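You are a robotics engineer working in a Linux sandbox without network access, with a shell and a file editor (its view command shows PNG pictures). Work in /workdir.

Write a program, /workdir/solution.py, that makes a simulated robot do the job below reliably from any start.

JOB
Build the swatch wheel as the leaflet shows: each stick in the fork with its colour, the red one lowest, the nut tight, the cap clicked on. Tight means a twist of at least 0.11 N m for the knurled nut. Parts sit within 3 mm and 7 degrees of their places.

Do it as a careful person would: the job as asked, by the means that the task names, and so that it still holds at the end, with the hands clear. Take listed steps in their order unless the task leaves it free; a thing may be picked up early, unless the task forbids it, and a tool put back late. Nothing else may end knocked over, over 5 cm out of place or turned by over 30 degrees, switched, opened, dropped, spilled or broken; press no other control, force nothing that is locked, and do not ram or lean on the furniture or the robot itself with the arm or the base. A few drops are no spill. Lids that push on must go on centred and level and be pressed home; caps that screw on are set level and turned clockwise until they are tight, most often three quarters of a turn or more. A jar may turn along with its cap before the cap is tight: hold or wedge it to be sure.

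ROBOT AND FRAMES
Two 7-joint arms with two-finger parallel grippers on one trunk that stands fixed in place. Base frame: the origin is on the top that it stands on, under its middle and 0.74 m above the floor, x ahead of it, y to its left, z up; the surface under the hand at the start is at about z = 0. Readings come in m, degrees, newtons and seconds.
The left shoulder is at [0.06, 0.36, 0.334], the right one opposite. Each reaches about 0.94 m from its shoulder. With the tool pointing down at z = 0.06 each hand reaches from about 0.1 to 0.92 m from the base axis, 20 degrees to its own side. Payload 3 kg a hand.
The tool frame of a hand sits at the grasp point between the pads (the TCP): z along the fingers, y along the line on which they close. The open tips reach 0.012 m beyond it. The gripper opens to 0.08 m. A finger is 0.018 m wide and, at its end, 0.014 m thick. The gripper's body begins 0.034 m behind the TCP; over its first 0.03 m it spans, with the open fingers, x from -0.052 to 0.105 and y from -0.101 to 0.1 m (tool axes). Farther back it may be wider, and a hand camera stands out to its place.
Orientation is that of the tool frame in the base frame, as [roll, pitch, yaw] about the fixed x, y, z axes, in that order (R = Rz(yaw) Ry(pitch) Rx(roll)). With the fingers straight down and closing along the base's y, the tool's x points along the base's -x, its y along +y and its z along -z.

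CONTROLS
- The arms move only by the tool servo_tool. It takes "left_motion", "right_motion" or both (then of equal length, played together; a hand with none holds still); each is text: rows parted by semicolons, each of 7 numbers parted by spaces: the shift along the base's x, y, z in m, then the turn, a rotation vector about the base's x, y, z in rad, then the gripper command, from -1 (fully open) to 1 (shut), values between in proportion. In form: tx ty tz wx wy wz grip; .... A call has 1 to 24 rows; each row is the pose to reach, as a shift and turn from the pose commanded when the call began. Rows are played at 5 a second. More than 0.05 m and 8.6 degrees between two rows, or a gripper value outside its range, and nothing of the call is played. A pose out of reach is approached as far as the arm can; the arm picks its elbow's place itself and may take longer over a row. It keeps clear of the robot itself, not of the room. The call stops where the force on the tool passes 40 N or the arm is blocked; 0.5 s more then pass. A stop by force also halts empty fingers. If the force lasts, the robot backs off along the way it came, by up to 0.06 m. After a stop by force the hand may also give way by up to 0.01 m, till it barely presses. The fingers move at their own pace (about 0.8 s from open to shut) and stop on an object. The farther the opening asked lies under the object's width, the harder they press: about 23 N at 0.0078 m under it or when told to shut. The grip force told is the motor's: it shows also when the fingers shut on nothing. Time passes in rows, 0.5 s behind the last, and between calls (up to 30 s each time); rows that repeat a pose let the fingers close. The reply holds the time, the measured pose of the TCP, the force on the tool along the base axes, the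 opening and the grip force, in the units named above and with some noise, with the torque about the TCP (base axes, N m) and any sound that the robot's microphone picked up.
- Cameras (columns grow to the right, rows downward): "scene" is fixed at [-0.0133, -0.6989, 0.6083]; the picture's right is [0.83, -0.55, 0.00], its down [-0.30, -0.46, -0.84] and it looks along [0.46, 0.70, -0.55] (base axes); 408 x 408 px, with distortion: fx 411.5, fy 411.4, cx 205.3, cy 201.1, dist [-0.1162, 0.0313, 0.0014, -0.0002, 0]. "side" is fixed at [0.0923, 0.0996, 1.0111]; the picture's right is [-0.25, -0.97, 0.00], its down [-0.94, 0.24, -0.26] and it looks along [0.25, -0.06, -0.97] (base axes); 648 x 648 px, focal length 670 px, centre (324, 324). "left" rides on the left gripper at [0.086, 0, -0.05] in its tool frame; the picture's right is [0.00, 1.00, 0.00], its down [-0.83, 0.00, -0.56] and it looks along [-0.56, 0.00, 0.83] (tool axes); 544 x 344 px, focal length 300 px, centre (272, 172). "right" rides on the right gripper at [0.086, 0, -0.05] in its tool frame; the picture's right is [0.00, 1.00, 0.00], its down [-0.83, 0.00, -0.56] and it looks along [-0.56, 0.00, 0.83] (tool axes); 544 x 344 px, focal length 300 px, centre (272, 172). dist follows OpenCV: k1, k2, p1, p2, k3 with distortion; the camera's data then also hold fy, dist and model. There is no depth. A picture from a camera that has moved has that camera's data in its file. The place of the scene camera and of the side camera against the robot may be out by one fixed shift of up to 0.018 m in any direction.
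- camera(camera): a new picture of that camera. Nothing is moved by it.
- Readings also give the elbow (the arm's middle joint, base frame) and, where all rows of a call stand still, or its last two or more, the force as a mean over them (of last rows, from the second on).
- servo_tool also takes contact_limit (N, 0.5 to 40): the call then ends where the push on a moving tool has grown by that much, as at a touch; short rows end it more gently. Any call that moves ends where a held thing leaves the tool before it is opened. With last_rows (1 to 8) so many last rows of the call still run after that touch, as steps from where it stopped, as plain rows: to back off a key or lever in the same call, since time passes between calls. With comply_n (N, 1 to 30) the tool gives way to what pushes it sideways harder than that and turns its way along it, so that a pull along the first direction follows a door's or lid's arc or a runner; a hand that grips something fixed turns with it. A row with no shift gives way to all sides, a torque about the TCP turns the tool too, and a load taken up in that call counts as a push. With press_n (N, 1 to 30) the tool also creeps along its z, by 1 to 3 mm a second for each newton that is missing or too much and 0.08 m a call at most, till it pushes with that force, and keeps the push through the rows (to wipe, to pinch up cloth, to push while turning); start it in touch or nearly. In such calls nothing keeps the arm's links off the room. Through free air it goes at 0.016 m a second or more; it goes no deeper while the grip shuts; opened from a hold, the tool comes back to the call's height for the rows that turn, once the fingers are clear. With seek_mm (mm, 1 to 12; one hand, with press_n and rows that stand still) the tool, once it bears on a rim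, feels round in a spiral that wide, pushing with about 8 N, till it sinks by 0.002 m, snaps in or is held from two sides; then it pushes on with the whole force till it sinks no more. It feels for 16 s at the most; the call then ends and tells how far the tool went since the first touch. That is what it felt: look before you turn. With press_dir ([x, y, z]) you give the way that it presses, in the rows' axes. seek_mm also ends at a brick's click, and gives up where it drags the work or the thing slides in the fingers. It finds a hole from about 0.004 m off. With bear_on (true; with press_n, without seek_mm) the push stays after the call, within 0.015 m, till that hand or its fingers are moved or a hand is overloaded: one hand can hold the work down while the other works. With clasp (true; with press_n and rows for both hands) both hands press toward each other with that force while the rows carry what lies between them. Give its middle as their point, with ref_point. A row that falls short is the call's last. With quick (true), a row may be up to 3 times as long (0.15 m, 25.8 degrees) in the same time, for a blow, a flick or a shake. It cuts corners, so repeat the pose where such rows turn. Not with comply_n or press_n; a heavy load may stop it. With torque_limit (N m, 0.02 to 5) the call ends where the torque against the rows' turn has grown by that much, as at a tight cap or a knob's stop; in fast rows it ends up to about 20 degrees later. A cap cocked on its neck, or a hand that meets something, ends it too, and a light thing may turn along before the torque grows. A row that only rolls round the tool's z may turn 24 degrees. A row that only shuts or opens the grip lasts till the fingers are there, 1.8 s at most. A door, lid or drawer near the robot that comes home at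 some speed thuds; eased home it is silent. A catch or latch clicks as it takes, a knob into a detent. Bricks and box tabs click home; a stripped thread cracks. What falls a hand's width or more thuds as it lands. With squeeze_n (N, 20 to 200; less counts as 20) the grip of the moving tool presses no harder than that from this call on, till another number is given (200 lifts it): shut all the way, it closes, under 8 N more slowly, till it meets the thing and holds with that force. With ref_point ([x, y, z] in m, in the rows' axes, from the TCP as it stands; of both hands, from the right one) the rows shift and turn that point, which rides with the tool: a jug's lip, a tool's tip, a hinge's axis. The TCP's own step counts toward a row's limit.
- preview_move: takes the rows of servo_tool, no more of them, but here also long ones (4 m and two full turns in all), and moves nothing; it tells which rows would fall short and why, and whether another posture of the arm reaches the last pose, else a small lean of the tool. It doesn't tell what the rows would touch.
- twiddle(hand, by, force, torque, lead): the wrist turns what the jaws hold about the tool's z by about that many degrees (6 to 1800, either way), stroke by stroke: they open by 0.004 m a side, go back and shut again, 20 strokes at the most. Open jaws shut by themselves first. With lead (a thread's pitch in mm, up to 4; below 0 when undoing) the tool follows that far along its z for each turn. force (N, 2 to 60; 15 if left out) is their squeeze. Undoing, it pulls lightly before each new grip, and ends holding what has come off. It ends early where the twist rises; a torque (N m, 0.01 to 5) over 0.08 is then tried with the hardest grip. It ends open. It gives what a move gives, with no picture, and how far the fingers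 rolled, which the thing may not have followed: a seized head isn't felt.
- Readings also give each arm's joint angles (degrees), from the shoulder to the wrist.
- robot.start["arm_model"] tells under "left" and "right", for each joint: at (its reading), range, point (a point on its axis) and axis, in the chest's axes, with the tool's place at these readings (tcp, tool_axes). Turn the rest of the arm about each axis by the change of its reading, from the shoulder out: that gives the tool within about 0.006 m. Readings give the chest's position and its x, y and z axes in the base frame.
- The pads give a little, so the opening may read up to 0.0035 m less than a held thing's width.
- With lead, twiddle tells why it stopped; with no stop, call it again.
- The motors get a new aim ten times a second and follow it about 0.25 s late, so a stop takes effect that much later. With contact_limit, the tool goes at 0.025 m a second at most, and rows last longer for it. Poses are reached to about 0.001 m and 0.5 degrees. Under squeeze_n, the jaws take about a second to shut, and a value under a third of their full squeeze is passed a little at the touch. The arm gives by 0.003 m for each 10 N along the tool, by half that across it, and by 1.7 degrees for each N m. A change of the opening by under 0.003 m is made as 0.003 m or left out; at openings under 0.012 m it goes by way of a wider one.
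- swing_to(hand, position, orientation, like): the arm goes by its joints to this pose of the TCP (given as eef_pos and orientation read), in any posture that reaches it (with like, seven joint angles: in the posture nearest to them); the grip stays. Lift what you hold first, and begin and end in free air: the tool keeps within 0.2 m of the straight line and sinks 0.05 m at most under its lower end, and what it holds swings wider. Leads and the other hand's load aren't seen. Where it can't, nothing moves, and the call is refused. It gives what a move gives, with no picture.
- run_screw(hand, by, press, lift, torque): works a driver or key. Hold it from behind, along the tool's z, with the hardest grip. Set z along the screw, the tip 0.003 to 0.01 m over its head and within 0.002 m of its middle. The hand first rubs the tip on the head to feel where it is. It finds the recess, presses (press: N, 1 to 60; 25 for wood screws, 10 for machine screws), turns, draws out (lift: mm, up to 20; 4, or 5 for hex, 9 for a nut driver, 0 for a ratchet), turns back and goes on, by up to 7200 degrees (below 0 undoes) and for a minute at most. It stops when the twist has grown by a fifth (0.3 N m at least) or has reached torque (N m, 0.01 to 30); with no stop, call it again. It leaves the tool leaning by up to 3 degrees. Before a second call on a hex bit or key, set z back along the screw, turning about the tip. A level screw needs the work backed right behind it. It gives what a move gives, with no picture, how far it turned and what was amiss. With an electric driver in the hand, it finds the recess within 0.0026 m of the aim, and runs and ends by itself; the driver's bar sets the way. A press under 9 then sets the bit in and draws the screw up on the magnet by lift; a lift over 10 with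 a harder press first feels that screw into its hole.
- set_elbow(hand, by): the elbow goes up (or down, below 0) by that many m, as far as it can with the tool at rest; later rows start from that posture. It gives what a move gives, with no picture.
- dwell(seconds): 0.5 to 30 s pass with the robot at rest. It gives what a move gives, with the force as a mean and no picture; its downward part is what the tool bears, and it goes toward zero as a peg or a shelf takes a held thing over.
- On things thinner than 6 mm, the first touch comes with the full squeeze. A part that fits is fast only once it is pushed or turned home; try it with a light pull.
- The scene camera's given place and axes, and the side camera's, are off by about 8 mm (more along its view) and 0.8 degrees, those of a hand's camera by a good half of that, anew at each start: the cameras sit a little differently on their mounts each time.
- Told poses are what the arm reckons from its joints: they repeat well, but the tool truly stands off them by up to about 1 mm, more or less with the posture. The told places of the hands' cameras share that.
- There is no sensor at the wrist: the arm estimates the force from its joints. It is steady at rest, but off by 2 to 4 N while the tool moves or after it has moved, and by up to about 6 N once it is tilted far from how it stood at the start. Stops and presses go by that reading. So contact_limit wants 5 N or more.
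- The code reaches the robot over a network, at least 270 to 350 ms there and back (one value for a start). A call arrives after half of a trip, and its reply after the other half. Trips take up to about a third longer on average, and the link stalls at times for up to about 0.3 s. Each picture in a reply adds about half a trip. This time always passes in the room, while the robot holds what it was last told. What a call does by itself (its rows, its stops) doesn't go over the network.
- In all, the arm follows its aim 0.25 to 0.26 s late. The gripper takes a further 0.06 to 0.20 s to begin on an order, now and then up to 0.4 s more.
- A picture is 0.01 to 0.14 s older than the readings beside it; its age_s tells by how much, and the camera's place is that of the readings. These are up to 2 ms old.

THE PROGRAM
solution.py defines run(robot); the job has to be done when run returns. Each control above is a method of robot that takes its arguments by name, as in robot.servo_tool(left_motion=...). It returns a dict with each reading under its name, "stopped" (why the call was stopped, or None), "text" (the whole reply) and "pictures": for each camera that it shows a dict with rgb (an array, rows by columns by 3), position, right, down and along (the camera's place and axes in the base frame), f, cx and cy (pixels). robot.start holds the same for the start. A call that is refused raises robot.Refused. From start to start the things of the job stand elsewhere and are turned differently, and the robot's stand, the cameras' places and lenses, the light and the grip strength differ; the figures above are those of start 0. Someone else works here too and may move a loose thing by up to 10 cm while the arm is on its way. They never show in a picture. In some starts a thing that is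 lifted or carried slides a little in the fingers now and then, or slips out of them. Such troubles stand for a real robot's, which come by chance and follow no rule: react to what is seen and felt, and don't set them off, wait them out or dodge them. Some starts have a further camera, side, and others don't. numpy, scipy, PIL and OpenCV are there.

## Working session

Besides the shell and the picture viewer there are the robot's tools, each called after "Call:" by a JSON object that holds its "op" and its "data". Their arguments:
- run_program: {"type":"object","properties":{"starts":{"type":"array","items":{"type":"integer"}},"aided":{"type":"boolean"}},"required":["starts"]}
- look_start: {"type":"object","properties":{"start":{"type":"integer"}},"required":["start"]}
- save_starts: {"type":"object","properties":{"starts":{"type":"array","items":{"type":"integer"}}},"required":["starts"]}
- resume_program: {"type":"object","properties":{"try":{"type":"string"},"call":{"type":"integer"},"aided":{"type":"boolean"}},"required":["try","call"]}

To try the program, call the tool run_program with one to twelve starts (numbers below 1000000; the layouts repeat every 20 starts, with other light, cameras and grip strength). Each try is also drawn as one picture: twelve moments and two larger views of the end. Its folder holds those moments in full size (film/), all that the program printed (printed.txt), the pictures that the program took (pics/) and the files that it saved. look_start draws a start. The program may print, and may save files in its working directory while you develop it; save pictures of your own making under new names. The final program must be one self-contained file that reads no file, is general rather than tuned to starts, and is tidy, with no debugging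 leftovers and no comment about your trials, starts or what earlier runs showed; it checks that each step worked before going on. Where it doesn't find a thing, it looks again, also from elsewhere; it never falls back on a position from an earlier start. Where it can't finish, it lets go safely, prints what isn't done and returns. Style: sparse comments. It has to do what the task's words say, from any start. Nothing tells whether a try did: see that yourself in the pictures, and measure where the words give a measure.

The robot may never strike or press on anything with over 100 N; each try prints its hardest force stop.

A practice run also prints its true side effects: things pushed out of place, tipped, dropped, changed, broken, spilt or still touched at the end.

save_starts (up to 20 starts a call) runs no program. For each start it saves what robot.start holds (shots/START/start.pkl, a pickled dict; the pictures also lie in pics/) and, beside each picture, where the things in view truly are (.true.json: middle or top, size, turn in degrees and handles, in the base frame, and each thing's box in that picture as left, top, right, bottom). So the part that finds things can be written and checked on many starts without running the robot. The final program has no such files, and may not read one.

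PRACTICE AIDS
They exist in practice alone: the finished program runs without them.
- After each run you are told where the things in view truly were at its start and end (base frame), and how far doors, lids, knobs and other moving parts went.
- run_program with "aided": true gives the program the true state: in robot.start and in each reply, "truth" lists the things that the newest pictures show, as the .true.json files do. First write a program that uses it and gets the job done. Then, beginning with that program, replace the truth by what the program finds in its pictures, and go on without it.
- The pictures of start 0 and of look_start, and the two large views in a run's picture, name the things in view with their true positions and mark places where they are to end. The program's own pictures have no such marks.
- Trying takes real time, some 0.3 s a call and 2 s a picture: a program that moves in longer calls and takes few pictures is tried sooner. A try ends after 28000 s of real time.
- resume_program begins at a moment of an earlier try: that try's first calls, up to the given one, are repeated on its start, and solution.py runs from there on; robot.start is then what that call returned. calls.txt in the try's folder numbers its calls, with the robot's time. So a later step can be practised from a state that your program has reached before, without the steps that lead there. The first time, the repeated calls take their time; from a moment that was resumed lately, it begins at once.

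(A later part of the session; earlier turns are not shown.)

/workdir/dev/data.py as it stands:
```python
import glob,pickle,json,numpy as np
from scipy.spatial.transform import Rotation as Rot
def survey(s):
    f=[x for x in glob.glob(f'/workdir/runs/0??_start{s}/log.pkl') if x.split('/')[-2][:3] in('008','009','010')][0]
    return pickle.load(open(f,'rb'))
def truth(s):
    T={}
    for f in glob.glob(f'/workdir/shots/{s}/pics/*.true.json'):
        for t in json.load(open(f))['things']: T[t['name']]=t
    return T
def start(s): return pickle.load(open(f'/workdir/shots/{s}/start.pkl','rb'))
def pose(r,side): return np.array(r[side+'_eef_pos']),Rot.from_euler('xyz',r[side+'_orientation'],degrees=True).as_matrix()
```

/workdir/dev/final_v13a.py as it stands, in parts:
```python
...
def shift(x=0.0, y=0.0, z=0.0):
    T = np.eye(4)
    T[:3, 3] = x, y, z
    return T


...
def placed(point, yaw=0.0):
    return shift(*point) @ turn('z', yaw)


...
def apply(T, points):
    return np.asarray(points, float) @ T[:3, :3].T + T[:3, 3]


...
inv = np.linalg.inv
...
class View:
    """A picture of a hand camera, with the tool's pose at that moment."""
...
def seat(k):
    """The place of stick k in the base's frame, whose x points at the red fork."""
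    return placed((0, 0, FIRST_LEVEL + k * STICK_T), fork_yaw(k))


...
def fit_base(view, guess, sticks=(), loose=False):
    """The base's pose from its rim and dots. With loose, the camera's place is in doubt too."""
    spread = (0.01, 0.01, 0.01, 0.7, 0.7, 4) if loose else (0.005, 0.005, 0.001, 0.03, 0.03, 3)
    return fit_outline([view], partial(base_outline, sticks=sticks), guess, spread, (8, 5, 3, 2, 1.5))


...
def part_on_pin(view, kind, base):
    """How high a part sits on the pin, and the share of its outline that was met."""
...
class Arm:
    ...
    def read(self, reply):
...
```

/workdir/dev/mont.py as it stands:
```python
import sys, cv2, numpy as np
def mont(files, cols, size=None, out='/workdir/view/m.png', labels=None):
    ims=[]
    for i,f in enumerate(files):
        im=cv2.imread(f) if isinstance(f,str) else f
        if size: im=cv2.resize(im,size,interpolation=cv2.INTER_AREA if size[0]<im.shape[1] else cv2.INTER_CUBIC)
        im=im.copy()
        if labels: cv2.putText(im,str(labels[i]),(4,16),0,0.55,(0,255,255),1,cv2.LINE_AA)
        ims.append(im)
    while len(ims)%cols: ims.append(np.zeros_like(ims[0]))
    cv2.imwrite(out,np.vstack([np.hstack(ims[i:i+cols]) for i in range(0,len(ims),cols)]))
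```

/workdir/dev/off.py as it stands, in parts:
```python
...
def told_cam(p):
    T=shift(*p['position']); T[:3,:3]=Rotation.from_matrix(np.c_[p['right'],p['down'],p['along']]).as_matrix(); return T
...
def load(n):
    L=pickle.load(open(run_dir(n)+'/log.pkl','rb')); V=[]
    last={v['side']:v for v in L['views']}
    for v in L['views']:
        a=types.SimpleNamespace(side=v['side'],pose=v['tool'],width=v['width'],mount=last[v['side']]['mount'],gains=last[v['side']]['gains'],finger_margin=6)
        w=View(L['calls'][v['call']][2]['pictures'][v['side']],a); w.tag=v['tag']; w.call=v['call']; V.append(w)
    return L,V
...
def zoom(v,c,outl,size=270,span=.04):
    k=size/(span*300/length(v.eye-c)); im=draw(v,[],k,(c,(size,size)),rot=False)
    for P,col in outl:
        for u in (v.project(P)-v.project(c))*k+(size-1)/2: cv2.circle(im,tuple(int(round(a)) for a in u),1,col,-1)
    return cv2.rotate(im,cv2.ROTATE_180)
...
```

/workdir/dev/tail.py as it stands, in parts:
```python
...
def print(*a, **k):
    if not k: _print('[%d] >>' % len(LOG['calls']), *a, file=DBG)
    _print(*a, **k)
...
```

Call:
{"op": "run_program", "data": {"starts": [230,231,232,233,234,235,236,237,238,239], "aided": false}}

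```text
start 230: the program ran to its end; ended at 1221 s after 602 calls; force stops 0; side effects: none; picture: runs/067_start230/film.png
truly, at the start (base frame, m): hub collar middle [0.241, 0.186, 0.006], turned 142.0 degrees; red display stick middle [0.354, 0.212, 0.018], turned -14.0 degrees; orange display stick middle [0.296, -0.264, 0.018], turned 30.0 degrees; yellow display stick middle [0.377, 0.305, 0.018], turned -14.0 degrees; green display stick middle [0.339, 0.15, 0.018], turned -14.0 degrees; teal display stick middle [0.328, -0.32, 0.018], turned 30.0 degrees; blue display stick middle [0.362, 0.243, 0.018], turned -14.0 degrees; purple display stick middle [0.28, -0.237, 0.018], turned 30.0 degrees; pink display stick middle [0.36, -0.375, 0.018], turned 30.0 degrees; white display stick middle [0.347, 0.181, 0.018], turned -14.0 degrees; beige display stick middle [0.312, -0.292, 0.018], turned 30.0 degrees; brown display stick middle [0.37, 0.274, 0.018], turned -14.0 degrees; grey display stick middle [0.332, 0.119, 0.018], turned -14.0 degrees; black display stick middle [0.344, -0.348, 0.018], turned 30.0 degrees; hub washer middle [0.235, 0.011, 0.004], turned 159.0 degrees; knurled nut middle [0.494, -0.105, 0.006], turned 2.0 degrees
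truly, at the end (base frame, m): hub collar middle [0.368, -0.05, 0.018], turned 42.0 degrees; red display stick middle [0.312, -0.05, 0.026], turned -180.0 degrees; orange display stick middle [0.319, -0.024, 0.028], turned 153.0 degrees; yellow display stick middle [0.337, -0.004, 0.03], turned 125.0 degrees; green display stick middle [0.362, 0.006, 0.032], turned 97.0 degrees; teal display stick middle [0.387, 0.002, 0.034], turned 69.0 degrees; blue display stick middle [0.409, -0.013, 0.036], turned 42.0 degrees; purple display stick middle [0.422, -0.037, 0.039], turned 14.0 degrees; pink display stick middle [0.422, -0.063, 0.041], turned -14.0 degrees; white display stick middle [0.409, -0.086, 0.043], turned -41.0 degrees; beige display stick middle [0.388, -0.102, 0.045], turned -69.0 degrees; brown display stick middle [0.361, -0.105, 0.047], turned -97.0 degrees; grey display stick middle [0.337, -0.096, 0.049], turned -124.0 degrees; black display stick middle [0.319, -0.075, 0.051], turned -152.0 degrees; hub washer middle [0.368, -0.05, 0.053], turned 159.0 degrees; knurled nut middle [0.368, -0.05, 0.065], turned 93.0 degrees
The swatch wheel is built.

start 231: the program ran to its end; ended at 1407 s after 665 calls; force stops 0; side effects: none; picture: runs/067_start231/film.png
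truly, at the start (base frame, m): hub collar middle [0.292, 0.125, 0.006], turned 82.0 degrees; red display stick middle [0.451, 0.225, 0.018], turned -24.0 degrees; orange display stick middle [0.357, -0.288, 0.018], turned 8.0 degrees; yellow display stick middle [0.49, 0.313, 0.018], turned -24.0 degrees; green display stick middle [0.425, 0.167, 0.018], turned -24.0 degrees; teal display stick middle [0.365, -0.352, 0.018], turned 8.0 degrees; blue display stick middle [0.464, 0.254, 0.018], turned -24.0 degrees; purple display stick middle [0.352, -0.257, 0.018], turned 8.0 degrees; pink display stick middle [0.374, -0.415, 0.018], turned 8.0 degrees; white display stick middle [0.438, 0.196, 0.018], turned -24.0 degrees; beige display stick middle [0.361, -0.32, 0.018], turned 8.0 degrees; brown display stick middle [0.477, 0.283, 0.018], turned -24.0 degrees; grey display stick middle [0.412, 0.137, 0.018], turned -24.0 degrees; black display stick middle [0.369, -0.384, 0.018], turned 8.0 degrees; hub washer middle [0.108, 0.091, 0.004], turned 2.0 degrees; knurled nut middle [0.121, -0.155, 0.006], turned 16.0 degrees
truly, at the end (base frame, m): hub collar middle [0.368, -0.045, 0.018], turned 82.0 degrees; red display stick middle [0.313, -0.046, 0.026], turned -180.0 degrees; orange display stick middle [0.319, -0.02, 0.028], turned 153.0 degrees; yellow display stick middle [0.337, 0.0, 0.03], turned 125.0 degrees; green display stick middle [0.362, 0.009, 0.032], turned 97.0 degrees; teal display stick middle [0.389, 0.007, 0.034], turned 69.0 degrees; blue display stick middle [0.41, -0.008, 0.037], turned 41.0 degrees; purple display stick middle [0.422, -0.032, 0.039], turned 14.0 degrees; pink display stick middle [0.422, -0.059, 0.041], turned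 -14.0 degrees; white display stick middle [0.41, -0.082, 0.043], turned -41.0 degrees; beige display stick middle [0.388, -0.097, 0.045], turned -69.0 degrees; brown display stick middle [0.361, -0.1, 0.047], turned -97.0 degrees; grey display stick middle [0.337, -0.091, 0.049], turned -125.0 degrees; black display stick middle [0.319, -0.071, 0.051], turned -152.0 degrees; hub washer middle [0.369, -0.045, 0.053], turned 3.0 degrees; knurled nut middle [0.368, -0.045, 0.065], turned 157.0 degrees
Setback: the right arm cannot swing there: it found no way there; nothing moved
The swatch wheel is built.

start 232: the program ran to its end; ended at 1254 s after 603 calls; force stops 0; side effects: none; picture: runs/067_start232/film.png
truly, at the start (base frame, m): hub collar middle [0.212, 0.271, 0.006], turned -145.0 degrees; red display stick middle [0.458, 0.296, 0.018], turned -2.0 degrees; orange display stick middle [0.337, -0.181, 0.018], turned -17.0 degrees; yellow display stick middle [0.461, 0.392, 0.018], turned -2.0 degrees; green display stick middle [0.455, 0.232, 0.018], turned -2.0 degrees; teal display stick middle [0.318, -0.242, 0.018], turned -17.0 degrees; blue display stick middle [0.459, 0.328, 0.018], turned -2.0 degrees; purple display stick middle [0.347, -0.15, 0.018], turned -17.0 degrees; pink display stick middle [0.299, -0.303, 0.018], turned -17.0 degrees; white display stick middle [0.456, 0.264, 0.018], turned -2.0 degrees; beige display stick middle [0.328, -0.211, 0.018], turned -17.0 degrees; brown display stick middle [0.46, 0.36, 0.018], turned -2.0 degrees; grey display stick middle [0.454, 0.2, 0.018], turned -2.0 degrees; black display stick middle [0.309, -0.272, 0.018], turned -17.0 degrees; hub washer middle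 [0.508, 0.067, 0.004], turned -42.0 degrees; knurled nut middle [0.495, -0.012, 0.006], turned 36.0 degrees
truly, at the end (base frame, m): hub collar middle [0.37, 0.0, 0.018], turned 123.0 degrees; red display stick middle [0.314, 0.0, 0.026], turned -180.0 degrees; orange display stick middle [0.32, 0.026, 0.028], turned 153.0 degrees; yellow display stick middle [0.338, 0.045, 0.03], turned 125.0 degrees; green display stick middle [0.363, 0.056, 0.032], turned 97.0 degrees; teal display stick middle [0.389, 0.052, 0.034], turned 69.0 degrees; blue display stick middle [0.411, 0.037, 0.036], turned 42.0 degrees; purple display stick middle [0.423, 0.013, 0.039], turned 14.0 degrees; pink display stick middle [0.424, -0.013, 0.041], turned -14.0 degrees; white display stick middle [0.411, -0.037, 0.043], turned -41.0 degrees; beige display stick middle [0.389, -0.052, 0.045], turned -69.0 degrees; brown display stick middle [0.363, -0.055, 0.047], turned -97.0 degrees; grey display stick middle [0.338, -0.045, 0.049], turned -124.0 degrees; black display stick middle [0.321, -0.025, 0.051], turned -152.0 degrees; hub washer middle [0.37, 0.0, 0.053], turned -41.0 degrees; knurled nut middle [0.37, 0.0, 0.065], turned 128.0 degrees
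The swatch wheel is built.

start 233: the program ran to its end; ended at 1302 s after 620 calls; force stops 0; side effects: none; picture: runs/067_start233/film.png
truly, at the start (base frame, m): hub collar middle [0.2, -0.036, 0.006], turned -109.0 degrees; red display stick middle [0.285, 0.288, 0.018], turned -7.0 degrees; orange display stick middle [0.371, -0.111, 0.018], turned 5.0 degrees; yellow display stick middle [0.297, 0.384, 0.018], turned -7.0 degrees; green display stick middle [0.278, 0.225, 0.018], turned -7.0 degrees; teal display stick middle [0.376, -0.175, 0.018], turned 5.0 degrees; blue display stick middle [0.289, 0.32, 0.018], turned -7.0 degrees; purple display stick middle [0.368, -0.079, 0.018], turned 5.0 degrees; pink display stick middle [0.382, -0.238, 0.018], turned 5.0 degrees; white display stick middle [0.282, 0.256, 0.018], turned -7.0 degrees; beige display stick middle [0.373, -0.143, 0.018], turned 5.0 degrees; brown display stick middle [0.293, 0.352, 0.018], turned -7.0 degrees; grey display stick middle [0.274, 0.193, 0.018], turned -7.0 degrees; black display stick middle [0.379, -0.207, 0.018], turned 5.0 degrees; hub washer middle [0.157, 0.181, 0.004], turned 23.0 degrees; knurled nut middle [0.208, -0.147, 0.006], turned 174.0 degrees
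truly, at the end (base frame, m): hub collar middle [0.32, 0.051, 0.018], turned -127.0 degrees; red display stick middle [0.264, 0.049, 0.026], turned -178.0 degrees; orange display stick middle [0.269, 0.075, 0.028], turned 153.0 degrees; yellow display stick middle [0.288, 0.095, 0.03], turned 126.0 degrees; green display stick middle [0.312, 0.105, 0.032], turned 98.0 degrees; teal display stick middle [0.339, 0.102, 0.034], turned 70.0 degrees; blue display stick middle [0.361, 0.088, 0.037], turned 43.0 degrees; purple display stick middle [0.374, 0.065, 0.039], turned 15.0 degrees; pink display stick middle [0.374, 0.038, 0.041], turned -12.0 degrees; white display stick middle [0.362, 0.015, 0.043], turned -40.0 degrees; beige display stick middle [0.341, -0.001, 0.045], turned -68.0 degrees; brown display stick middle [0.313, -0.005, 0.047], turned -96.0 degrees; grey display stick middle [0.289, 0.004, 0.049], turned -123.0 degrees; black display stick middle [0.271, 0.023, 0.051], turned -151.0 degrees; hub washer middle [0.32, 0.051, 0.053], turned 154.0 degrees; knurled nut middle [0.32, 0.05, 0.065], turned 157.0 degrees
The swatch wheel is built.

start 234: the program ran to its end; ended at 1303 s after 610 calls; force stops 1, the hardest at 40 N; side effects: none; picture: runs/067_start234/film.png
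truly, at the start (base frame, m): hub collar middle [0.177, 0.19, 0.006], turned 117.0 degrees; red display stick middle [0.319, 0.455, 0.018], turned 35.0 degrees; orange display stick middle [0.413, -0.014, 0.018], turned -7.0 degrees; yellow display stick middle [0.265, 0.534, 0.018], turned 35.0 degrees; green display stick middle [0.355, 0.403, 0.018], turned 35.0 degrees; teal display stick middle [0.405, -0.078, 0.018], turned -7.0 degrees; blue display stick middle [0.301, 0.482, 0.018], turned 35.0 degrees; purple display stick middle [0.417, 0.017, 0.018], turned -7.0 degrees; pink display stick middle [0.398, -0.141, 0.018], turned -7.0 degrees; white display stick middle [0.337, 0.429, 0.018], turned 35.0 degrees; beige display stick middle [0.409, -0.046, 0.018], turned -7.0 degrees; brown display stick middle [0.283, 0.508, 0.018], turned 35.0 degrees; grey display stick middle [0.374, 0.376, 0.018], turned 35.0 degrees; black display stick middle [0.402, -0.11, 0.018], turned -7.0 degrees; hub washer middle [0.56, 0.516, 0.004], turned 162.0 degrees; knurled nut middle [0.156, -0.162, 0.006], turned -172.0 degrees
truly, at the end (base frame, m): hub collar middle [0.369, 0.152, 0.018], turned 23.0 degrees; red display stick middle [0.314, 0.151, 0.026], turned -180.0 degrees; orange display stick middle [0.319, 0.176, 0.028], turned 153.0 degrees; yellow display stick middle [0.337, 0.196, 0.03], turned 126.0 degrees; green display stick middle [0.362, 0.206, 0.032], turned 98.0 degrees; teal display stick middle [0.388, 0.204, 0.034], turned 70.0 degrees; blue display stick middle [0.411, 0.189, 0.037], turned 42.0 degrees; purple display stick middle [0.423, 0.166, 0.039], turned 15.0 degrees; pink display stick middle [0.424, 0.139, 0.041], turned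 -13.0 degrees; white display stick middle [0.412, 0.115, 0.043], turned -40.0 degrees; beige display stick middle [0.39, 0.099, 0.045], turned -68.0 degrees; brown display stick middle [0.364, 0.095, 0.047], turned -96.0 degrees; grey display stick middle [0.339, 0.105, 0.049], turned -124.0 degrees; black display stick middle [0.32, 0.125, 0.051], turned -151.0 degrees; hub washer middle [0.369, 0.152, 0.053], turned 157.0 degrees; knurled nut middle [0.369, 0.151, 0.065], turned -24.0 degrees
The swatch wheel is built.

start 235: the program ran to its end; ended at 1346 s after 650 calls; force stops 0; side effects: none; picture: runs/067_start235/film.png
truly, at the start (base frame, m): hub collar middle [0.512, 0.17, 0.006], turned -112.0 degrees; red display stick middle [0.34, 0.116, 0.018], turned 2.0 degrees; orange display stick middle [0.372, -0.324, 0.018], turned -10.0 degrees; yellow display stick middle [0.336, 0.212, 0.018], turned 2.0 degrees; green display stick middle [0.343, 0.052, 0.018], turned 2.0 degrees; teal display stick middle [0.361, -0.387, 0.018], turned -10.0 degrees; blue display stick middle [0.338, 0.148, 0.018], turned 2.0 degrees; purple display stick middle [0.378, -0.293, 0.018], turned -10.0 degrees; pink display stick middle [0.35, -0.45, 0.018], turned -10.0 degrees; white display stick middle [0.341, 0.084, 0.018], turned 2.0 degrees; beige display stick middle [0.367, -0.356, 0.018], turned -10.0 degrees; brown display stick middle [0.337, 0.18, 0.018], turned 2.0 degrees; grey display stick middle [0.344, 0.02, 0.018], turned 2.0 degrees; black display stick middle [0.355, -0.419, 0.018], turned -10.0 degrees; hub washer middle [0.567, 0.156, 0.004], turned 84.0 degrees; knurled nut middle [0.177, -0.177, 0.006], turned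 136.0 degrees
truly, at the end (base frame, m): hub collar middle [0.37, -0.15, 0.018], turned -23.0 degrees; red display stick middle [0.315, -0.15, 0.026], turned 180.0 degrees; orange display stick middle [0.321, -0.124, 0.028], turned 152.0 degrees; yellow display stick middle [0.339, -0.104, 0.03], turned 124.0 degrees; green display stick middle [0.364, -0.094, 0.032], turned 97.0 degrees; teal display stick middle [0.39, -0.098, 0.034], turned 69.0 degrees; blue display stick middle [0.413, -0.113, 0.037], turned 42.0 degrees; purple display stick middle [0.424, -0.136, 0.039], turned 14.0 degrees; pink display stick middle [0.425, -0.162, 0.041], turned -13.0 degrees; white display stick middle [0.412, -0.186, 0.043], turned -41.0 degrees; beige display stick middle [0.39, -0.201, 0.045], turned -69.0 degrees; brown display stick middle [0.364, -0.204, 0.047], turned -97.0 degrees; grey display stick middle [0.339, -0.195, 0.049], turned -125.0 degrees; black display stick middle [0.321, -0.175, 0.051], turned -152.0 degrees; hub washer middle [0.371, -0.149, 0.053], turned -176.0 degrees; knurled nut middle [0.37, -0.15, 0.065], turned -69.0 degrees
The swatch wheel is built.

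start 236: the program ran to its end; ended at 1430 s after 682 calls; force stops 0; side effects: none; picture: runs/067_start236/film.png
truly, at the start (base frame, m): hub collar middle [0.197, -0.184, 0.006], turned -78.0 degrees; red display stick middle [0.362, 0.09, 0.018], turned 8.0 degrees; orange display stick middle [0.327, -0.396, 0.018], turned -9.0 degrees; yellow display stick middle [0.348, 0.185, 0.018], turned 8.0 degrees; green display stick middle [0.371, 0.026, 0.018], turned 8.0 degrees; teal display stick middle [0.317, -0.459, 0.018], turned -9.0 degrees; blue display stick middle [0.357, 0.121, 0.018], turned 8.0 degrees; purple display stick middle [0.332, -0.365, 0.018], turned -9.0 degrees; pink display stick middle [0.307, -0.523, 0.018], turned -9.0 degrees; white display stick middle [0.366, 0.058, 0.018], turned 8.0 degrees; beige display stick middle [0.322, -0.428, 0.018], turned -9.0 degrees; brown display stick middle [0.353, 0.153, 0.018], turned 8.0 degrees; grey display stick middle [0.375, -0.005, 0.018], turned 8.0 degrees; black display stick middle [0.312, -0.491, 0.018], turned -9.0 degrees; hub washer middle [0.205, 0.009, 0.004], turned 102.0 degrees; knurled nut middle [0.184, -0.132, 0.006], turned 153.0 degrees
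truly, at the end (base frame, m): hub collar middle [0.37, -0.147, 0.018], turned -177.0 degrees; red display stick middle [0.314, -0.147, 0.026], turned -180.0 degrees; orange display stick middle [0.321, -0.121, 0.028], turned 152.0 degrees; yellow display stick middle [0.338, -0.102, 0.03], turned 125.0 degrees; green display stick middle [0.363, -0.092, 0.032], turned 97.0 degrees; teal display stick middle [0.39, -0.095, 0.034], turned 69.0 degrees; blue display stick middle [0.412, -0.11, 0.036], turned 41.0 degrees; purple display stick middle [0.424, -0.134, 0.039], turned 14.0 degrees; pink display stick middle [0.424, -0.16, 0.041], turned -14.0 degrees; white display stick middle [0.412, -0.183, 0.043], turned -42.0 degrees; beige display stick middle [0.39, -0.199, 0.045], turned -69.0 degrees; brown display stick middle [0.363, -0.201, 0.047], turned -97.0 degrees; grey display stick middle [0.338, -0.192, 0.049], turned -125.0 degrees; black display stick middle [0.321, -0.172, 0.051], turned -153.0 degrees; hub washer middle [0.37, -0.147, 0.053], turned 69.0 degrees; knurled nut middle [0.37, -0.147, 0.065], turned 137.0 degrees
Setback: the right arm cannot swing there: it found no way there; nothing moved
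The swatch wheel is built.

start 237: the program ran to its end; ended at 1394 s after 663 calls; force stops 0; side effects: none; picture: runs/067_start237/film.png
truly, at the start (base frame, m): hub collar middle [0.488, 0.177, 0.006], turned 62.0 degrees; red display stick middle [0.339, 0.343, 0.018], turned -8.0 degrees; orange display stick middle [0.397, -0.174, 0.018], turned -1.0 degrees; yellow display stick middle [0.352, 0.438, 0.018], turned -8.0 degrees; green display stick middle [0.33, 0.279, 0.018], turned -8.0 degrees; teal display stick middle [0.395, -0.238, 0.018], turned -1.0 degrees; blue display stick middle [0.344, 0.375, 0.018], turned -8.0 degrees; purple display stick middle [0.397, -0.142, 0.018], turned -1.0 degrees; pink display stick middle [0.394, -0.302, 0.018], turned -1.0 degrees; white display stick middle [0.335, 0.311, 0.018], turned -8.0 degrees; beige display stick middle [0.396, -0.206, 0.018], turned -1.0 degrees; brown display stick middle [0.348, 0.406, 0.018], turned -8.0 degrees; grey display stick middle [0.326, 0.248, 0.018], turned -8.0 degrees; black display stick middle [0.395, -0.27, 0.018], turned -1.0 degrees; hub washer middle [0.231, 0.345, 0.004], turned 154.0 degrees; knurled nut middle [0.084, -0.189, 0.006], turned 47.0 degrees
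truly, at the end (base frame, m): hub collar middle [0.37, 0.052, 0.018], turned 72.0 degrees; red display stick middle [0.314, 0.051, 0.026], turned -180.0 degrees; orange display stick middle [0.32, 0.077, 0.028], turned 152.0 degrees; yellow display stick middle [0.338, 0.097, 0.03], turned 125.0 degrees; green display stick middle [0.364, 0.107, 0.032], turned 97.0 degrees; teal display stick middle [0.39, 0.103, 0.034], turned 69.0 degrees; blue display stick middle [0.412, 0.088, 0.037], turned 41.0 degrees; purple display stick middle [0.424, 0.065, 0.039], turned 14.0 degrees; pink display stick middle [0.424, 0.039, 0.041], turned -14.0 degrees; white display stick middle [0.412, 0.015, 0.043], turned -41.0 degrees; beige display stick middle [0.39, 0.0, 0.045], turned -69.0 degrees; brown display stick middle [0.363, -0.003, 0.047], turned -97.0 degrees; grey display stick middle [0.339, 0.006, 0.049], turned -125.0 degrees; black display stick middle [0.321, 0.026, 0.051], turned -152.0 degrees; hub washer middle [0.37, 0.052, 0.053], turned -57.0 degrees; knurled nut middle [0.37, 0.052, 0.065], turned 0.0 degrees
The swatch wheel is built.

start 238: the program ran to its end; ended at 1346 s after 644 calls; force stops 0; side effects: none; picture: runs/067_start238/film.png
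truly, at the start (base frame, m): hub collar middle [0.334, 0.05, 0.006], turned 36.0 degrees; red display stick middle [0.45, 0.09, 0.018], turned -12.0 degrees; orange display stick middle [0.427, -0.366, 0.018], turned 15.0 degrees; yellow display stick middle [0.47, 0.184, 0.018], turned -12.0 degrees; green display stick middle [0.436, 0.028, 0.018], turned -12.0 degrees; teal display stick middle [0.443, -0.428, 0.018], turned 15.0 degrees; blue display stick middle [0.456, 0.122, 0.018], turned -12.0 degrees; purple display stick middle [0.419, -0.335, 0.018], turned 15.0 degrees; pink display stick middle [0.46, -0.49, 0.018], turned 15.0 degrees; white display stick middle [0.443, 0.059, 0.018], turned -12.0 degrees; beige display stick middle [0.435, -0.397, 0.018], turned 15.0 degrees; brown display stick middle [0.463, 0.153, 0.018], turned -12.0 degrees; grey display stick middle [0.43, -0.004, 0.018], turned -12.0 degrees; black display stick middle [0.451, -0.459, 0.018], turned 15.0 degrees; hub washer middle [0.269, 0.292, 0.004], turned 16.0 degrees; knurled nut middle [0.295, -0.029, 0.006], turned -11.0 degrees
truly, at the end (base frame, m): hub collar middle [0.369, -0.15, 0.018], turned 35.0 degrees; red display stick middle [0.313, -0.15, 0.026], turned -180.0 degrees; orange display stick middle [0.32, -0.124, 0.028], turned 152.0 degrees; yellow display stick middle [0.338, -0.104, 0.03], turned 125.0 degrees; green display stick middle [0.362, -0.095, 0.032], turned 97.0 degrees; teal display stick middle [0.389, -0.098, 0.034], turned 70.0 degrees; blue display stick middle [0.41, -0.113, 0.036], turned 42.0 degrees; purple display stick middle [0.423, -0.137, 0.039], turned 14.0 degrees; pink display stick middle [0.423, -0.163, 0.041],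 turned -14.0 degrees; white display stick middle [0.411, -0.187, 0.043], turned -42.0 degrees; beige display stick middle [0.389, -0.202, 0.045], turned -69.0 degrees; brown display stick middle [0.362, -0.205, 0.047], turned -96.0 degrees; grey display stick middle [0.337, -0.195, 0.049], turned -124.0 degrees; black display stick middle [0.32, -0.176, 0.051], turned -152.0 degrees; hub washer middle [0.368, -0.15, 0.053], turned -62.0 degrees; knurled nut middle [0.369, -0.15, 0.065], turned 24.0 degrees
The swatch wheel is built.

start 239: the program ran to its end; ended at 1442 s after 648 calls; force stops 0; side effects: none; picture: runs/067_start239/film.png
truly, at the start (base frame, m): hub collar middle [0.118, 0.043, 0.006], turned 114.0 degrees; red display stick middle [0.361, 0.175, 0.018], turned 12.0 degrees; orange display stick middle [0.323, -0.308, 0.018], turned 37.0 degrees; yellow display stick middle [0.341, 0.269, 0.018], turned 12.0 degrees; green display stick middle [0.375, 0.113, 0.018], turned 12.0 degrees; teal display stick middle [0.362, -0.359, 0.018], turned 37.0 degrees; blue display stick middle [0.354, 0.207, 0.018], turned 12.0 degrees; purple display stick middle [0.304, -0.282, 0.018], turned 37.0 degrees; pink display stick middle [0.4, -0.41, 0.018], turned 37.0 degrees; white display stick middle [0.368, 0.144, 0.018], turned 12.0 degrees; beige display stick middle [0.342, -0.333, 0.018], turned 37.0 degrees; brown display stick middle [0.347, 0.238, 0.018], turned 12.0 degrees; grey display stick middle [0.382, 0.082, 0.018], turned 12.0 degrees; black display stick middle [0.381, -0.384, 0.018], turned 37.0 degrees; hub washer middle [0.237, 0.084, 0.004], turned -163.0 degrees; knurled nut middle [0.035, -0.198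, 0.006], turned -37.0 degrees
truly, at the end (base frame, m): hub collar middle [0.269, -0.1, 0.018], turned -172.0 degrees; red display stick middle [0.214, -0.1, 0.026], turned -180.0 degrees; orange display stick middle [0.22, -0.074, 0.028], turned 153.0 degrees; yellow display stick middle [0.238, -0.055, 0.03], turned 125.0 degrees; green display stick middle [0.263, -0.045, 0.032], turned 97.0 degrees; teal display stick middle [0.289, -0.047, 0.034], turned 69.0 degrees; blue display stick middle [0.31, -0.063, 0.037], turned 42.0 degrees; purple display stick middle [0.323, -0.087, 0.039], turned 14.0 degrees; pink display stick middle [0.323, -0.113, 0.041], turned -14.0 degrees; white display stick middle [0.311, -0.136, 0.043], turned -41.0 degrees; beige display stick middle [0.289, -0.152, 0.045], turned -69.0 degrees; brown display stick middle [0.262, -0.155, 0.047], turned -97.0 degrees; grey display stick middle [0.238, -0.146, 0.049], turned -124.0 degrees; black display stick middle [0.221, -0.126, 0.051], turned -152.0 degrees; hub washer middle [0.269, -0.099, 0.053], turned -69.0 degrees; knurled nut middle [0.269, -0.1, 0.065], turned -120.0 degrees
The swatch wheel is built.
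```

```bash
cd /workdir; cp solution.py dev/final_v13a_validated.py; cat dev/endcheck.py; ls runs/067_start230 runs/067_start230/film; tail -22 runs/067_start234/calls.txt | cut -c1-220
```

```text
from off import *
import json,os
tiles=[];labels=[]
for d in sorted(sum((glob.glob('/workdir/runs/%s_*'%a) for a in sys.argv[1:]),[])):
    files=sorted(f for f in glob.glob(d+'/pics/*.png') if 'left' in f or 'right' in f)
    hs=[]
    for f in files[-2:]:
        p=json.load(open(f[:-4]+'.json')); p['rgb']=cv2.imread(f)[:,:,::-1]
        cam=told_cam(p); mount=shift(.086,0,-.05); mount[:3,:3]=np.c_[(0,1,0),(-.829,0,-.559),(-.559,0,.829)]
        a=types.SimpleNamespace(mount=mount,pose=cam@inv(mount),width=.03,gains=np.ones(3,'float32'),finger_margin=12)
        v=View(p,a); hub=a.pose[:3,3]*(1,1,0); seats=[seat(k) for k in range(13)]
        b,s=max((fit_base(v,placed(hub+(dx,dy,0),180),seats,True) for dx in(-.004,0,.004) for dy in(-.004,0,.004)),key=lambda r:r[1])
        h,sh=part_on_pin(v,'cap',b); hs.append('%.1f(%.2f,%.2f)'%(h*1e3,sh,s))
        tiles.append(zoom(v,apply(b,(0,0,.072)),[],size=260,span=.065)); labels.append(d[-3:]+(' before' if len(hs)==1 else ' after'))
    calls=open(d+'/calls.txt').read()
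    print(d[-3:],'cap underside mm before/after',hs,'twiddles',calls.count('twiddle'))
mont(tiles,6,None,'/workdir/view/a.png',labels)
runs/067_start230:
calls.txt
film
film.png
pics
printed.txt
solution.py

runs/067_start230/film:
00_0s.png
01_45s.png
02_79s.png
03_151s.png
04_216s.png
05_304s.png
06_379s.png
07_523s.png
08_724s.png
09_892s.png
10_1050s.png
11_1221s.png
589 1267.5 s camera
590 1269.4 s servo_tool
591 1269.8 s camera
592 1271.4 s servo_tool
593 1274.0 s servo_tool
594 1275.2 s servo_tool
595 1276.6 s servo_tool
596 1277.8 s servo_tool
597 1278.1 s camera
598 1279.6 s swing_to
599 1281.0 s servo_tool
600 1281.4 s camera
601 1283.5 s servo_tool
602 1284.8 s servo_tool
603 1288.4 s servo_tool
604 1289.8 s servo_tool
605 1290.1 s camera
606 1293.7 s swing_to
607 1295.4 s servo_tool
608 1295.8 s camera
609 1299.9 s swing_to
610 1302.6 s swing_to
```

View /workdir/runs/067_start234/film.png

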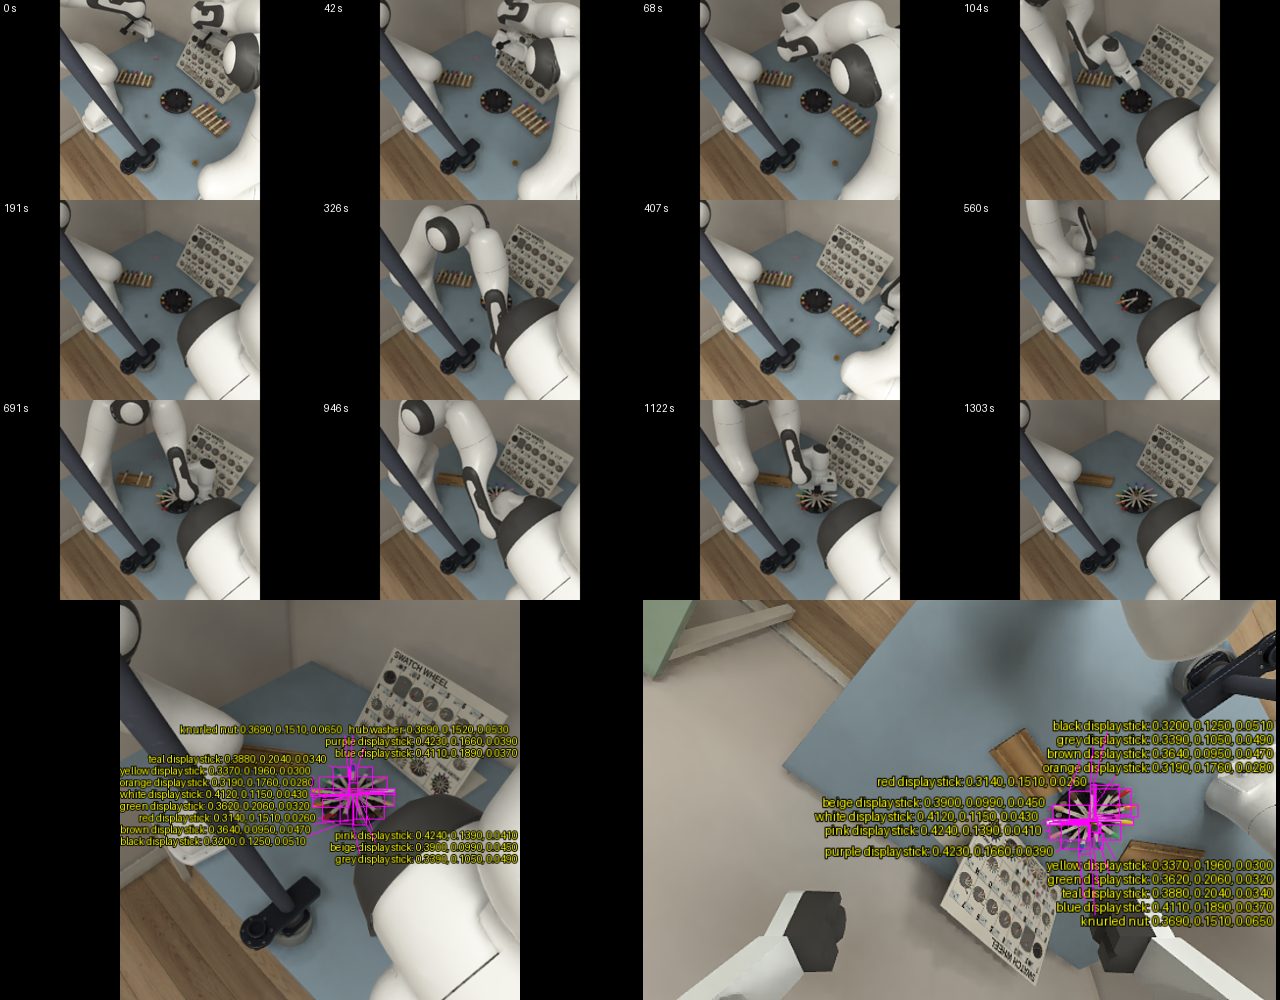

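```bash
cd /workdir; awk '{print $4}' runs/067_start234/calls.txt | sort | uniq -c; grep -vE '^[0-9]+ [0-9.]+ s [a-z_]+$' runs/067_start234/calls.txt | head; ls runs/067_start234/pics | tail -12; cat src/3_things.py | grep -n "^def " ; sed -n 1,175p src/5_arm.py
```

```text
    154 camera
    334 servo_tool
    105 swing_to
     17 twiddle
640_right.json
640_right.png
642_right.json
642_right.png
648_right.json
648_right.png
651_right.json
651_right.png
656_right.json
656_right.png
659_right.json
659_right.png
1:def fork_yaw(k):
5:def seat(k):
13:def behind_stick(points, eye, stick, half_width=0.009):
19:def behind_forks(points, eye):
28:def base_outline(eye, sticks=()):
38:def fit_base(view, guess, sticks=(), loose=False):
44:def find_base_near(view, guess, sticks=(), loose=False, reach=0.024):
55:def disc_mean(image, outer, inner=0.0, weights=None):
65:def peaks_of(score, floor, radius, most):
74:def find_base(view):
104:def stick_outline(eye):
120:def ring_outline(eye):
126:def tip_colour(view, stick):
135:def shows_its_back(view, stick):
145:def colour_gaps(colour):
150:def find_ridges(view):
170:def find_sticks(view):
191:def unrolled(stick):
195:def is_flat(stick):
199:def part_outline(kind, eye, bore=True):
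210:def middle_of(name, T):
214:def points_of(name):
221:def lying(kind, point, yaw):
226:def is_upright(T):
230:def at_rest(name, T):
239:def plainly_resting(name, T):
250:def find_blobs(view):
268:def looks_like(kind, step):
277:def stances_of(kind, point, level=0.0):
283:def locate_part(view, kind, stances, reach=0.006):
302:def shows_its_boss(view, nut):
310:def upright_bonus(kind, T):
314:def find_parts(view, is_free):
324:def part_on_pin(view, kind, base):
335:def fork_scores(view, k, base, beyond=-1.0):
346:def is_seated(stick, k, base):
352:def find_leaflet(views, base):
FINGER_POINTS, ANY = 22, 'any'
PALM = np.vstack([grid(np.linspace(-0.018, 0.018, 5), np.linspace(-0.1, 0.1, 17), [-0.035]),
                  grid((-0.03, 0.03), np.linspace(-0.1, 0.1, 9), (-0.06, -0.08, -0.1)),
                  grid([-0.052], (-0.02, 0, 0.02), (-0.043, -0.063, -0.083)),
                  grid([0.09], (-0.02, 0, 0.02), [-0.046]), grid([0.105], (-0.02, 0, 0.02), [-0.068]),
                  grid((0.05, 0.072), (-0.02, 0.02), [-0.06])])


def fingertips(opening):
    across = opening / 2 + np.array([0, 0.007, 0.014])
    return grid((-0.009, 0, 0.009), np.r_[across, -across], [FINGER_TIP])


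def hand_body(T, opening, load=None):
    """Spheres (centre, radius) that outline the hand; the first FINGER_POINTS are its fingers."""
    knuckles = grid((-0.011, 0.011), (-opening / 2 - 0.024, opening / 2 + 0.024), [-0.015])
    points = np.vstack([fingertips(opening), knuckles, PALM] + ([] if load is None else [load]))
    return np.vstack([np.c_[apply(T, points), np.zeros(len(points))],
                      np.c_[apply(T, grid([0], [0], (-0.13, -0.2, -0.25))), np.full(3, 0.052)]])


def hand_gaps(P, opening, inner=0.0):
    """How far points in the tool's frame are from the hand and its way in, while the fingers close to inner."""
    x, y, back = P[:, 0], abs(P[:, 1]), FINGER_TIP - P[:, 2]
    thickness = np.interp(back, (0.016, 0.034), (0.0148, 0.027))
    fingers = [-back, abs(x) - 0.009 - 0.04 * back, inner / 2 - y, y - opening / 2 - thickness]
    body = [0.044 - back, abs(x) - np.minimum(0.4 * back + 0.004, 0.034), y - 0.103]
    mount = [np.interp(x, (-0.03, 0.03, 0.06, 0.075), (0.053, 0.07, 0.07, 0.056)) - back, abs(x - 0.0265) - 0.081, y - 0.024]
    return np.min([np.max(sides, 0) for sides in (fingers, body, mount)], 0)


def hand_passes(scene, poses, opening, inner=0.0):
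    """Whether the hand can shift from pose to pose without meeting these points."""
    floor = min(lowest(T, np.vstack([fingertips(opening), PALM])) for T in poses)
    P = apply(inv(poses[0]), scene[scene[:, 2] > floor + 0.001])
    for start, end in itertools.pairwise(apply(inv(poses[0]), [T[:3, 3] for T in poses])):
        far, gone = length(end - start) + 1e-6, 0.0
        while gone < far:
            gap = hand_gaps(P - end + (end - start) * gone / far, opening, inner).min(initial=1)
            if gap < -0.001:
                return False
            gone += max(gap, 0.003)
    return True


def above(T, rise=0.1):
    """A tool pose drawn back from T, upward and the way that the hand leans."""
    return shift(*(-0.9 * rise * T[:2, 2]), rise) @ T


def way_in(T):
    """The poses by which the hand comes to T among other things: last along its fingers."""
    back = T @ shift(z=-0.05)
    return [above(back, 0.07), back, T]


def box_gap(P, poses, low, high):
    """How far each point is from the nearest of some like boxes that stand at these poses."""
    T = inv(np.array(list(poses) + [shift(z=-9)]))
    local = P @ T[:, :3, :3].transpose(0, 2, 1) + T[:, None, :3, 3]
    return np.maximum(low - local, local - high).max(2).min(0)


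class Arm:
    """One arm: its readings, its kinematics, its moves and its camera."""

    def __init__(self, robot, side):
        self.robot, self.side = robot, side
        self.outward = 1 if side == 'left' else -1
        model, chest = robot.start['arm_model'][side], np.array(robot.start['chest position'])
        self.zero, self.limits = np.array(model['at'], float), np.array(model['range'], float)
        self.pivots, self.axes = model['point'] + chest, np.array(model['axis'], float)
        self.axes /= length(self.axes)[:, None]
        self.rest = shift(*(model['tcp'] + chest))
        self.rest[:3, :3] = Rotation.from_matrix(np.transpose(model['tool_axes'])).as_matrix()
        self.shoulder, self.heard_click = self.pivots[0], False
        self.read(robot.start)
        self.aim, self.opening = self.pose.copy(), 0.08
        picture = robot.start['pictures'][side]
        camera = shift(*picture['position'])
        camera[:3, :3] = Rotation.from_matrix(np.c_[picture['right'], picture['down'], picture['along']]).as_matrix()
        self.mount = inv(self.pose) @ camera
        self.gains, self.finger_margin = np.ones(3, np.float32), 60
        self.holds, self.held, self.grasp = None, None, None
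        self.home = placed((0.28, 0.42 * self.outward, 0.7), -45 * self.outward) @ pointing_down()
        self.home_joints = self.postures(self.home)[0][0]
        self.home_body = self.body(self.home_joints, 0.08)

    def read(self, reply):
        key = self.side + '_'
        self.pose = shift(*reply[key + 'eef_pos'])
        self.pose[:3, :3] = Rotation.from_euler('xyz', reply[key + 'orientation'], degrees=True).as_matrix()
        self.joints = np.array(reply[key + 'joint angles'], float)
        self.width = reply[key + 'gripper_width']
        self.heard_click |= any(sound in str(reply.get('heard')) for sound in ('snap', 'click'))
        dbg(' ', self.side[0], self.pose[:3, 3] * 1e3, 'w', self.width, 'F', np.array(reply[key + 'contact_force']), 'q', self.joints, reply.get('stopped') or '')
        return reply

    def forward(self, joints):
        T, pivots, axes = np.eye(4), [], []
        for axis, point, angle in zip(self.axes, self.pivots, np.radians(joints - self.zero)):
            pivots.append(T[:3, :3] @ point + T[:3, 3])
            axes.append(T[:3, :3] @ axis)
            S = spin(axis * angle)
            S[:3, 3] = point - S[:3, :3] @ point
            T = T @ S
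        return T @ self.rest, np.array(pivots), np.array(axes)

    def solve(self, T, joints):
        """The easiest posture for T near these joints, and its strain; None if T is out of reach."""
        low, high = self.limits.T
        room = np.array([20, 15, 20, 10, 20, 18, 14])
        ease = np.array([0, 0, 1 / 50, 0, 1 / 80, 0, 0])
        q = np.clip(joints, low + 2, high - 2)
        for _ in range(40):
            now, pivots, axes = self.forward(q)
            miss = np.r_[(T[:3, 3] - now[:3, 3]) * 5000, cv2.Rodrigues(T[:3, :3] @ now[:3, :3].T)[0][:, 0] * 1500]
            J = np.radians(np.c_[np.cross(axes, now[:3, 3] - pivots) * 5000, axes * 1500].T)
            excess = (q - np.clip(q, low + room, high - room)) / room * 2.5
            firm = (excess != 0) / room * 2.5
            step = np.linalg.solve(J.T @ J + np.diag(ease ** 2 + firm ** 2 + 2e-4),
                                   J.T @ miss - ease ** 2 * q - firm * excess)
            q = q + step / max(1, abs(step).max() / 20)
            if abs(step).max() < 0.05:
                break
        if length(miss) > 5 or (q < low + 2.5).any() or (q > high - 2.5).any():
            return None
        return q, float(((ease * q) ** 2).sum() + (excess ** 2).sum())

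    def postures(self, T):
        """Elbow-up postures for T, the easiest first."""
        wrist = apply(T, (0, 0, -0.2)) - self.shoulder
        seed = np.array([np.degrees(np.arctan2(wrist[1], wrist[0])) * self.axes[0, 2], 0, 0, 130, 0, 50, 0])
        now, _, axes = self.forward(seed)
        heading = T[:3, 0] - T[2, 0] * T[:3, 2] / T[2, 2] if abs(T[2, 2]) > 0.3 else T[:3, 0]
        roll = (np.degrees(np.arctan2(heading[1], heading[0])) - yaw_of(now)) * np.sign(axes[6, 2])
        middle = self.limits[6].mean()
        roll = middle + wrap(roll - middle)
        found = []
        for swivel, laps in itertools.product((0, -50, 50), (0, -np.sign(roll - middle))):
            if abs(roll + 360 * laps - middle) < 225 and not (found and found[0][1] < 0.5):
                result = self.solve(T, seed + [-swivel, 0, swivel, 0, 0, 0, roll + 360 * laps])
                if result and all(abs(result[0] - q).max() > 10 for q, _ in found):
                    found.append(result)
        return sorted(found, key=lambda f: f[1])

    def body(self, joints, opening, load=None):
        """Spheres (centre, radius) that outline the arm from the elbow on, and what it holds."""
        T, pivots, axes = self.forward(joints)
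        forearm = np.vstack([np.linspace(pivots[3], pivots[5], 5), pivots[5] - 0.07 * axes[5]])
        return np.vstack([hand_body(T, opening, load), np.c_[forearm, np.full(6, 0.07)]])

    @property
    def load(self):
        return None if self.holds is None else apply(self.held, points_of(self.holds))

    def move(self, T=None, opening=None, step=0.04, rest=1, **options):
        """A straight move. Gives the reason if it was stopped."""
        T = self.aim if T is None else T
        self.opening = self.opening if opening is None else opening
        grip = 1 - self.opening / 0.04
        while True:
            way, roll = T[:3, 3] - self.aim[:3, 3], rotvec(T @ inv(self.aim))
            count = int(max(1, np.ceil(length(way) / step), np.ceil(np.degrees(length(roll)) / 8)))
            parts = [k / count for k in range(1, min(count, 24 - rest) + 1)]
            rows = [np.r_[way * f, roll * f, grip] for f in parts + parts[-1:] * rest]
            motion = '; '.join(' '.join('%.6f' % v for v in row) for row in rows)
            stopped = self.read(self.robot.servo_tool(**{self.side + '_motion': motion}, **options))['stopped']
            self.aim[:3, :3] = spin(rows[-1][3:6])[:3, :3] @ self.aim[:3, :3]
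            self.aim[:3, 3] += rows[-1][:3]
            if stopped or 'press_n' in options or length(self.aim[:3, 3] - self.pose[:3, 3]) > 0.004:
                self.aim = self.pose.copy()
                return stopped or (None if 'press_n' in options else 'fell short')
            if parts[-1] == 1:
                return None
```

```bash
cd /workdir/dev; cat > endcheck.py <<'EOF'
from off import *
import json,os
tiles=[];labels=[]
for d in sorted(sum((glob.glob('/workdir/runs/%s_*'%a) for a in sys.argv[1:]),[])):
    files=sorted((f for f in glob.glob(d+'/pics/*.png') if 'left' in f or 'right' in f),key=lambda f:int(os.path.basename(f).split('_')[0]))
    files=[f for f in files[-12:] if json.load(open(f[:-4]+'.json'))['position'][2]<.2]
    hs=[]
    for f in files[-2:]:
        p=json.load(open(f[:-4]+'.json')); p['rgb']=cv2.imread(f)[:,:,::-1]
        cam=told_cam(p); mount=shift(.086,0,-.05); mount[:3,:3]=np.c_[(0,1,0),(-.829,0,-.559),(-.559,0,.829)]
        a=types.SimpleNamespace(mount=mount,pose=cam@inv(mount),width=.03,gains=np.ones(3,'float32'),finger_margin=12)
        v=View(p,a); hub=a.pose[:3,3]*(1,1,0); seats=[seat(k) for k in range(13)]
        b,s=max((fit_base(v,placed(hub+(dx,dy,0),180),seats,True) for dx in(-.004,0,.004) for dy in(-.004,0,.004)),key=lambda r:r[1])
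        h,sh=part_on_pin(v,'cap',b); hs.append('%.1f(%.2f,%.2f)'%(h*1e3,sh,s))
        tiles.append(zoom(v,apply(b,(0,0,.072)),[],size=220,span=.065)); labels.append(d[-3:]+(' before' if len(hs)==1 else ' after'))
    calls=open(d+'/calls.txt').read()
    print(d[-3:],'cap underside mm before/after',hs,'twiddles',calls.count('twiddle'))
mont(tiles,6,None,'/workdir/view/a.png',labels)
EOF
OMP_NUM_THREADS=1 python3 endcheck.py 067
```

```text
230 cap underside mm before/after ['74.0(0.89,0.98)', '72.7(0.96,1.00)'] twiddles 19
231 cap underside mm before/after ['74.3(0.93,0.97)', '72.7(0.94,0.98)'] twiddles 18
232 cap underside mm before/after ['74.2(0.95,0.97)', '72.7(0.94,0.99)'] twiddles 18
233 cap underside mm before/after ['74.2(0.94,0.97)', '72.8(0.97,0.97)'] twiddles 18
234 cap underside mm before/after ['73.9(0.91,0.98)', '72.9(0.95,1.00)'] twiddles 17
235 cap underside mm before/after ['74.2(0.94,0.96)', '72.6(0.94,0.95)'] twiddles 20
236 cap underside mm before/after ['74.1(0.93,0.96)', '72.7(0.91,0.93)'] twiddles 18
237 cap underside mm before/after ['74.0(0.96,0.98)', '72.8(0.97,0.98)'] twiddles 20
238 cap underside mm before/after ['74.0(0.97,0.97)', '72.8(0.93,0.99)'] twiddles 19
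239 cap underside mm before/after ['74.2(0.97,0.98)', '72.8(0.97,0.96)'] twiddles 17
```

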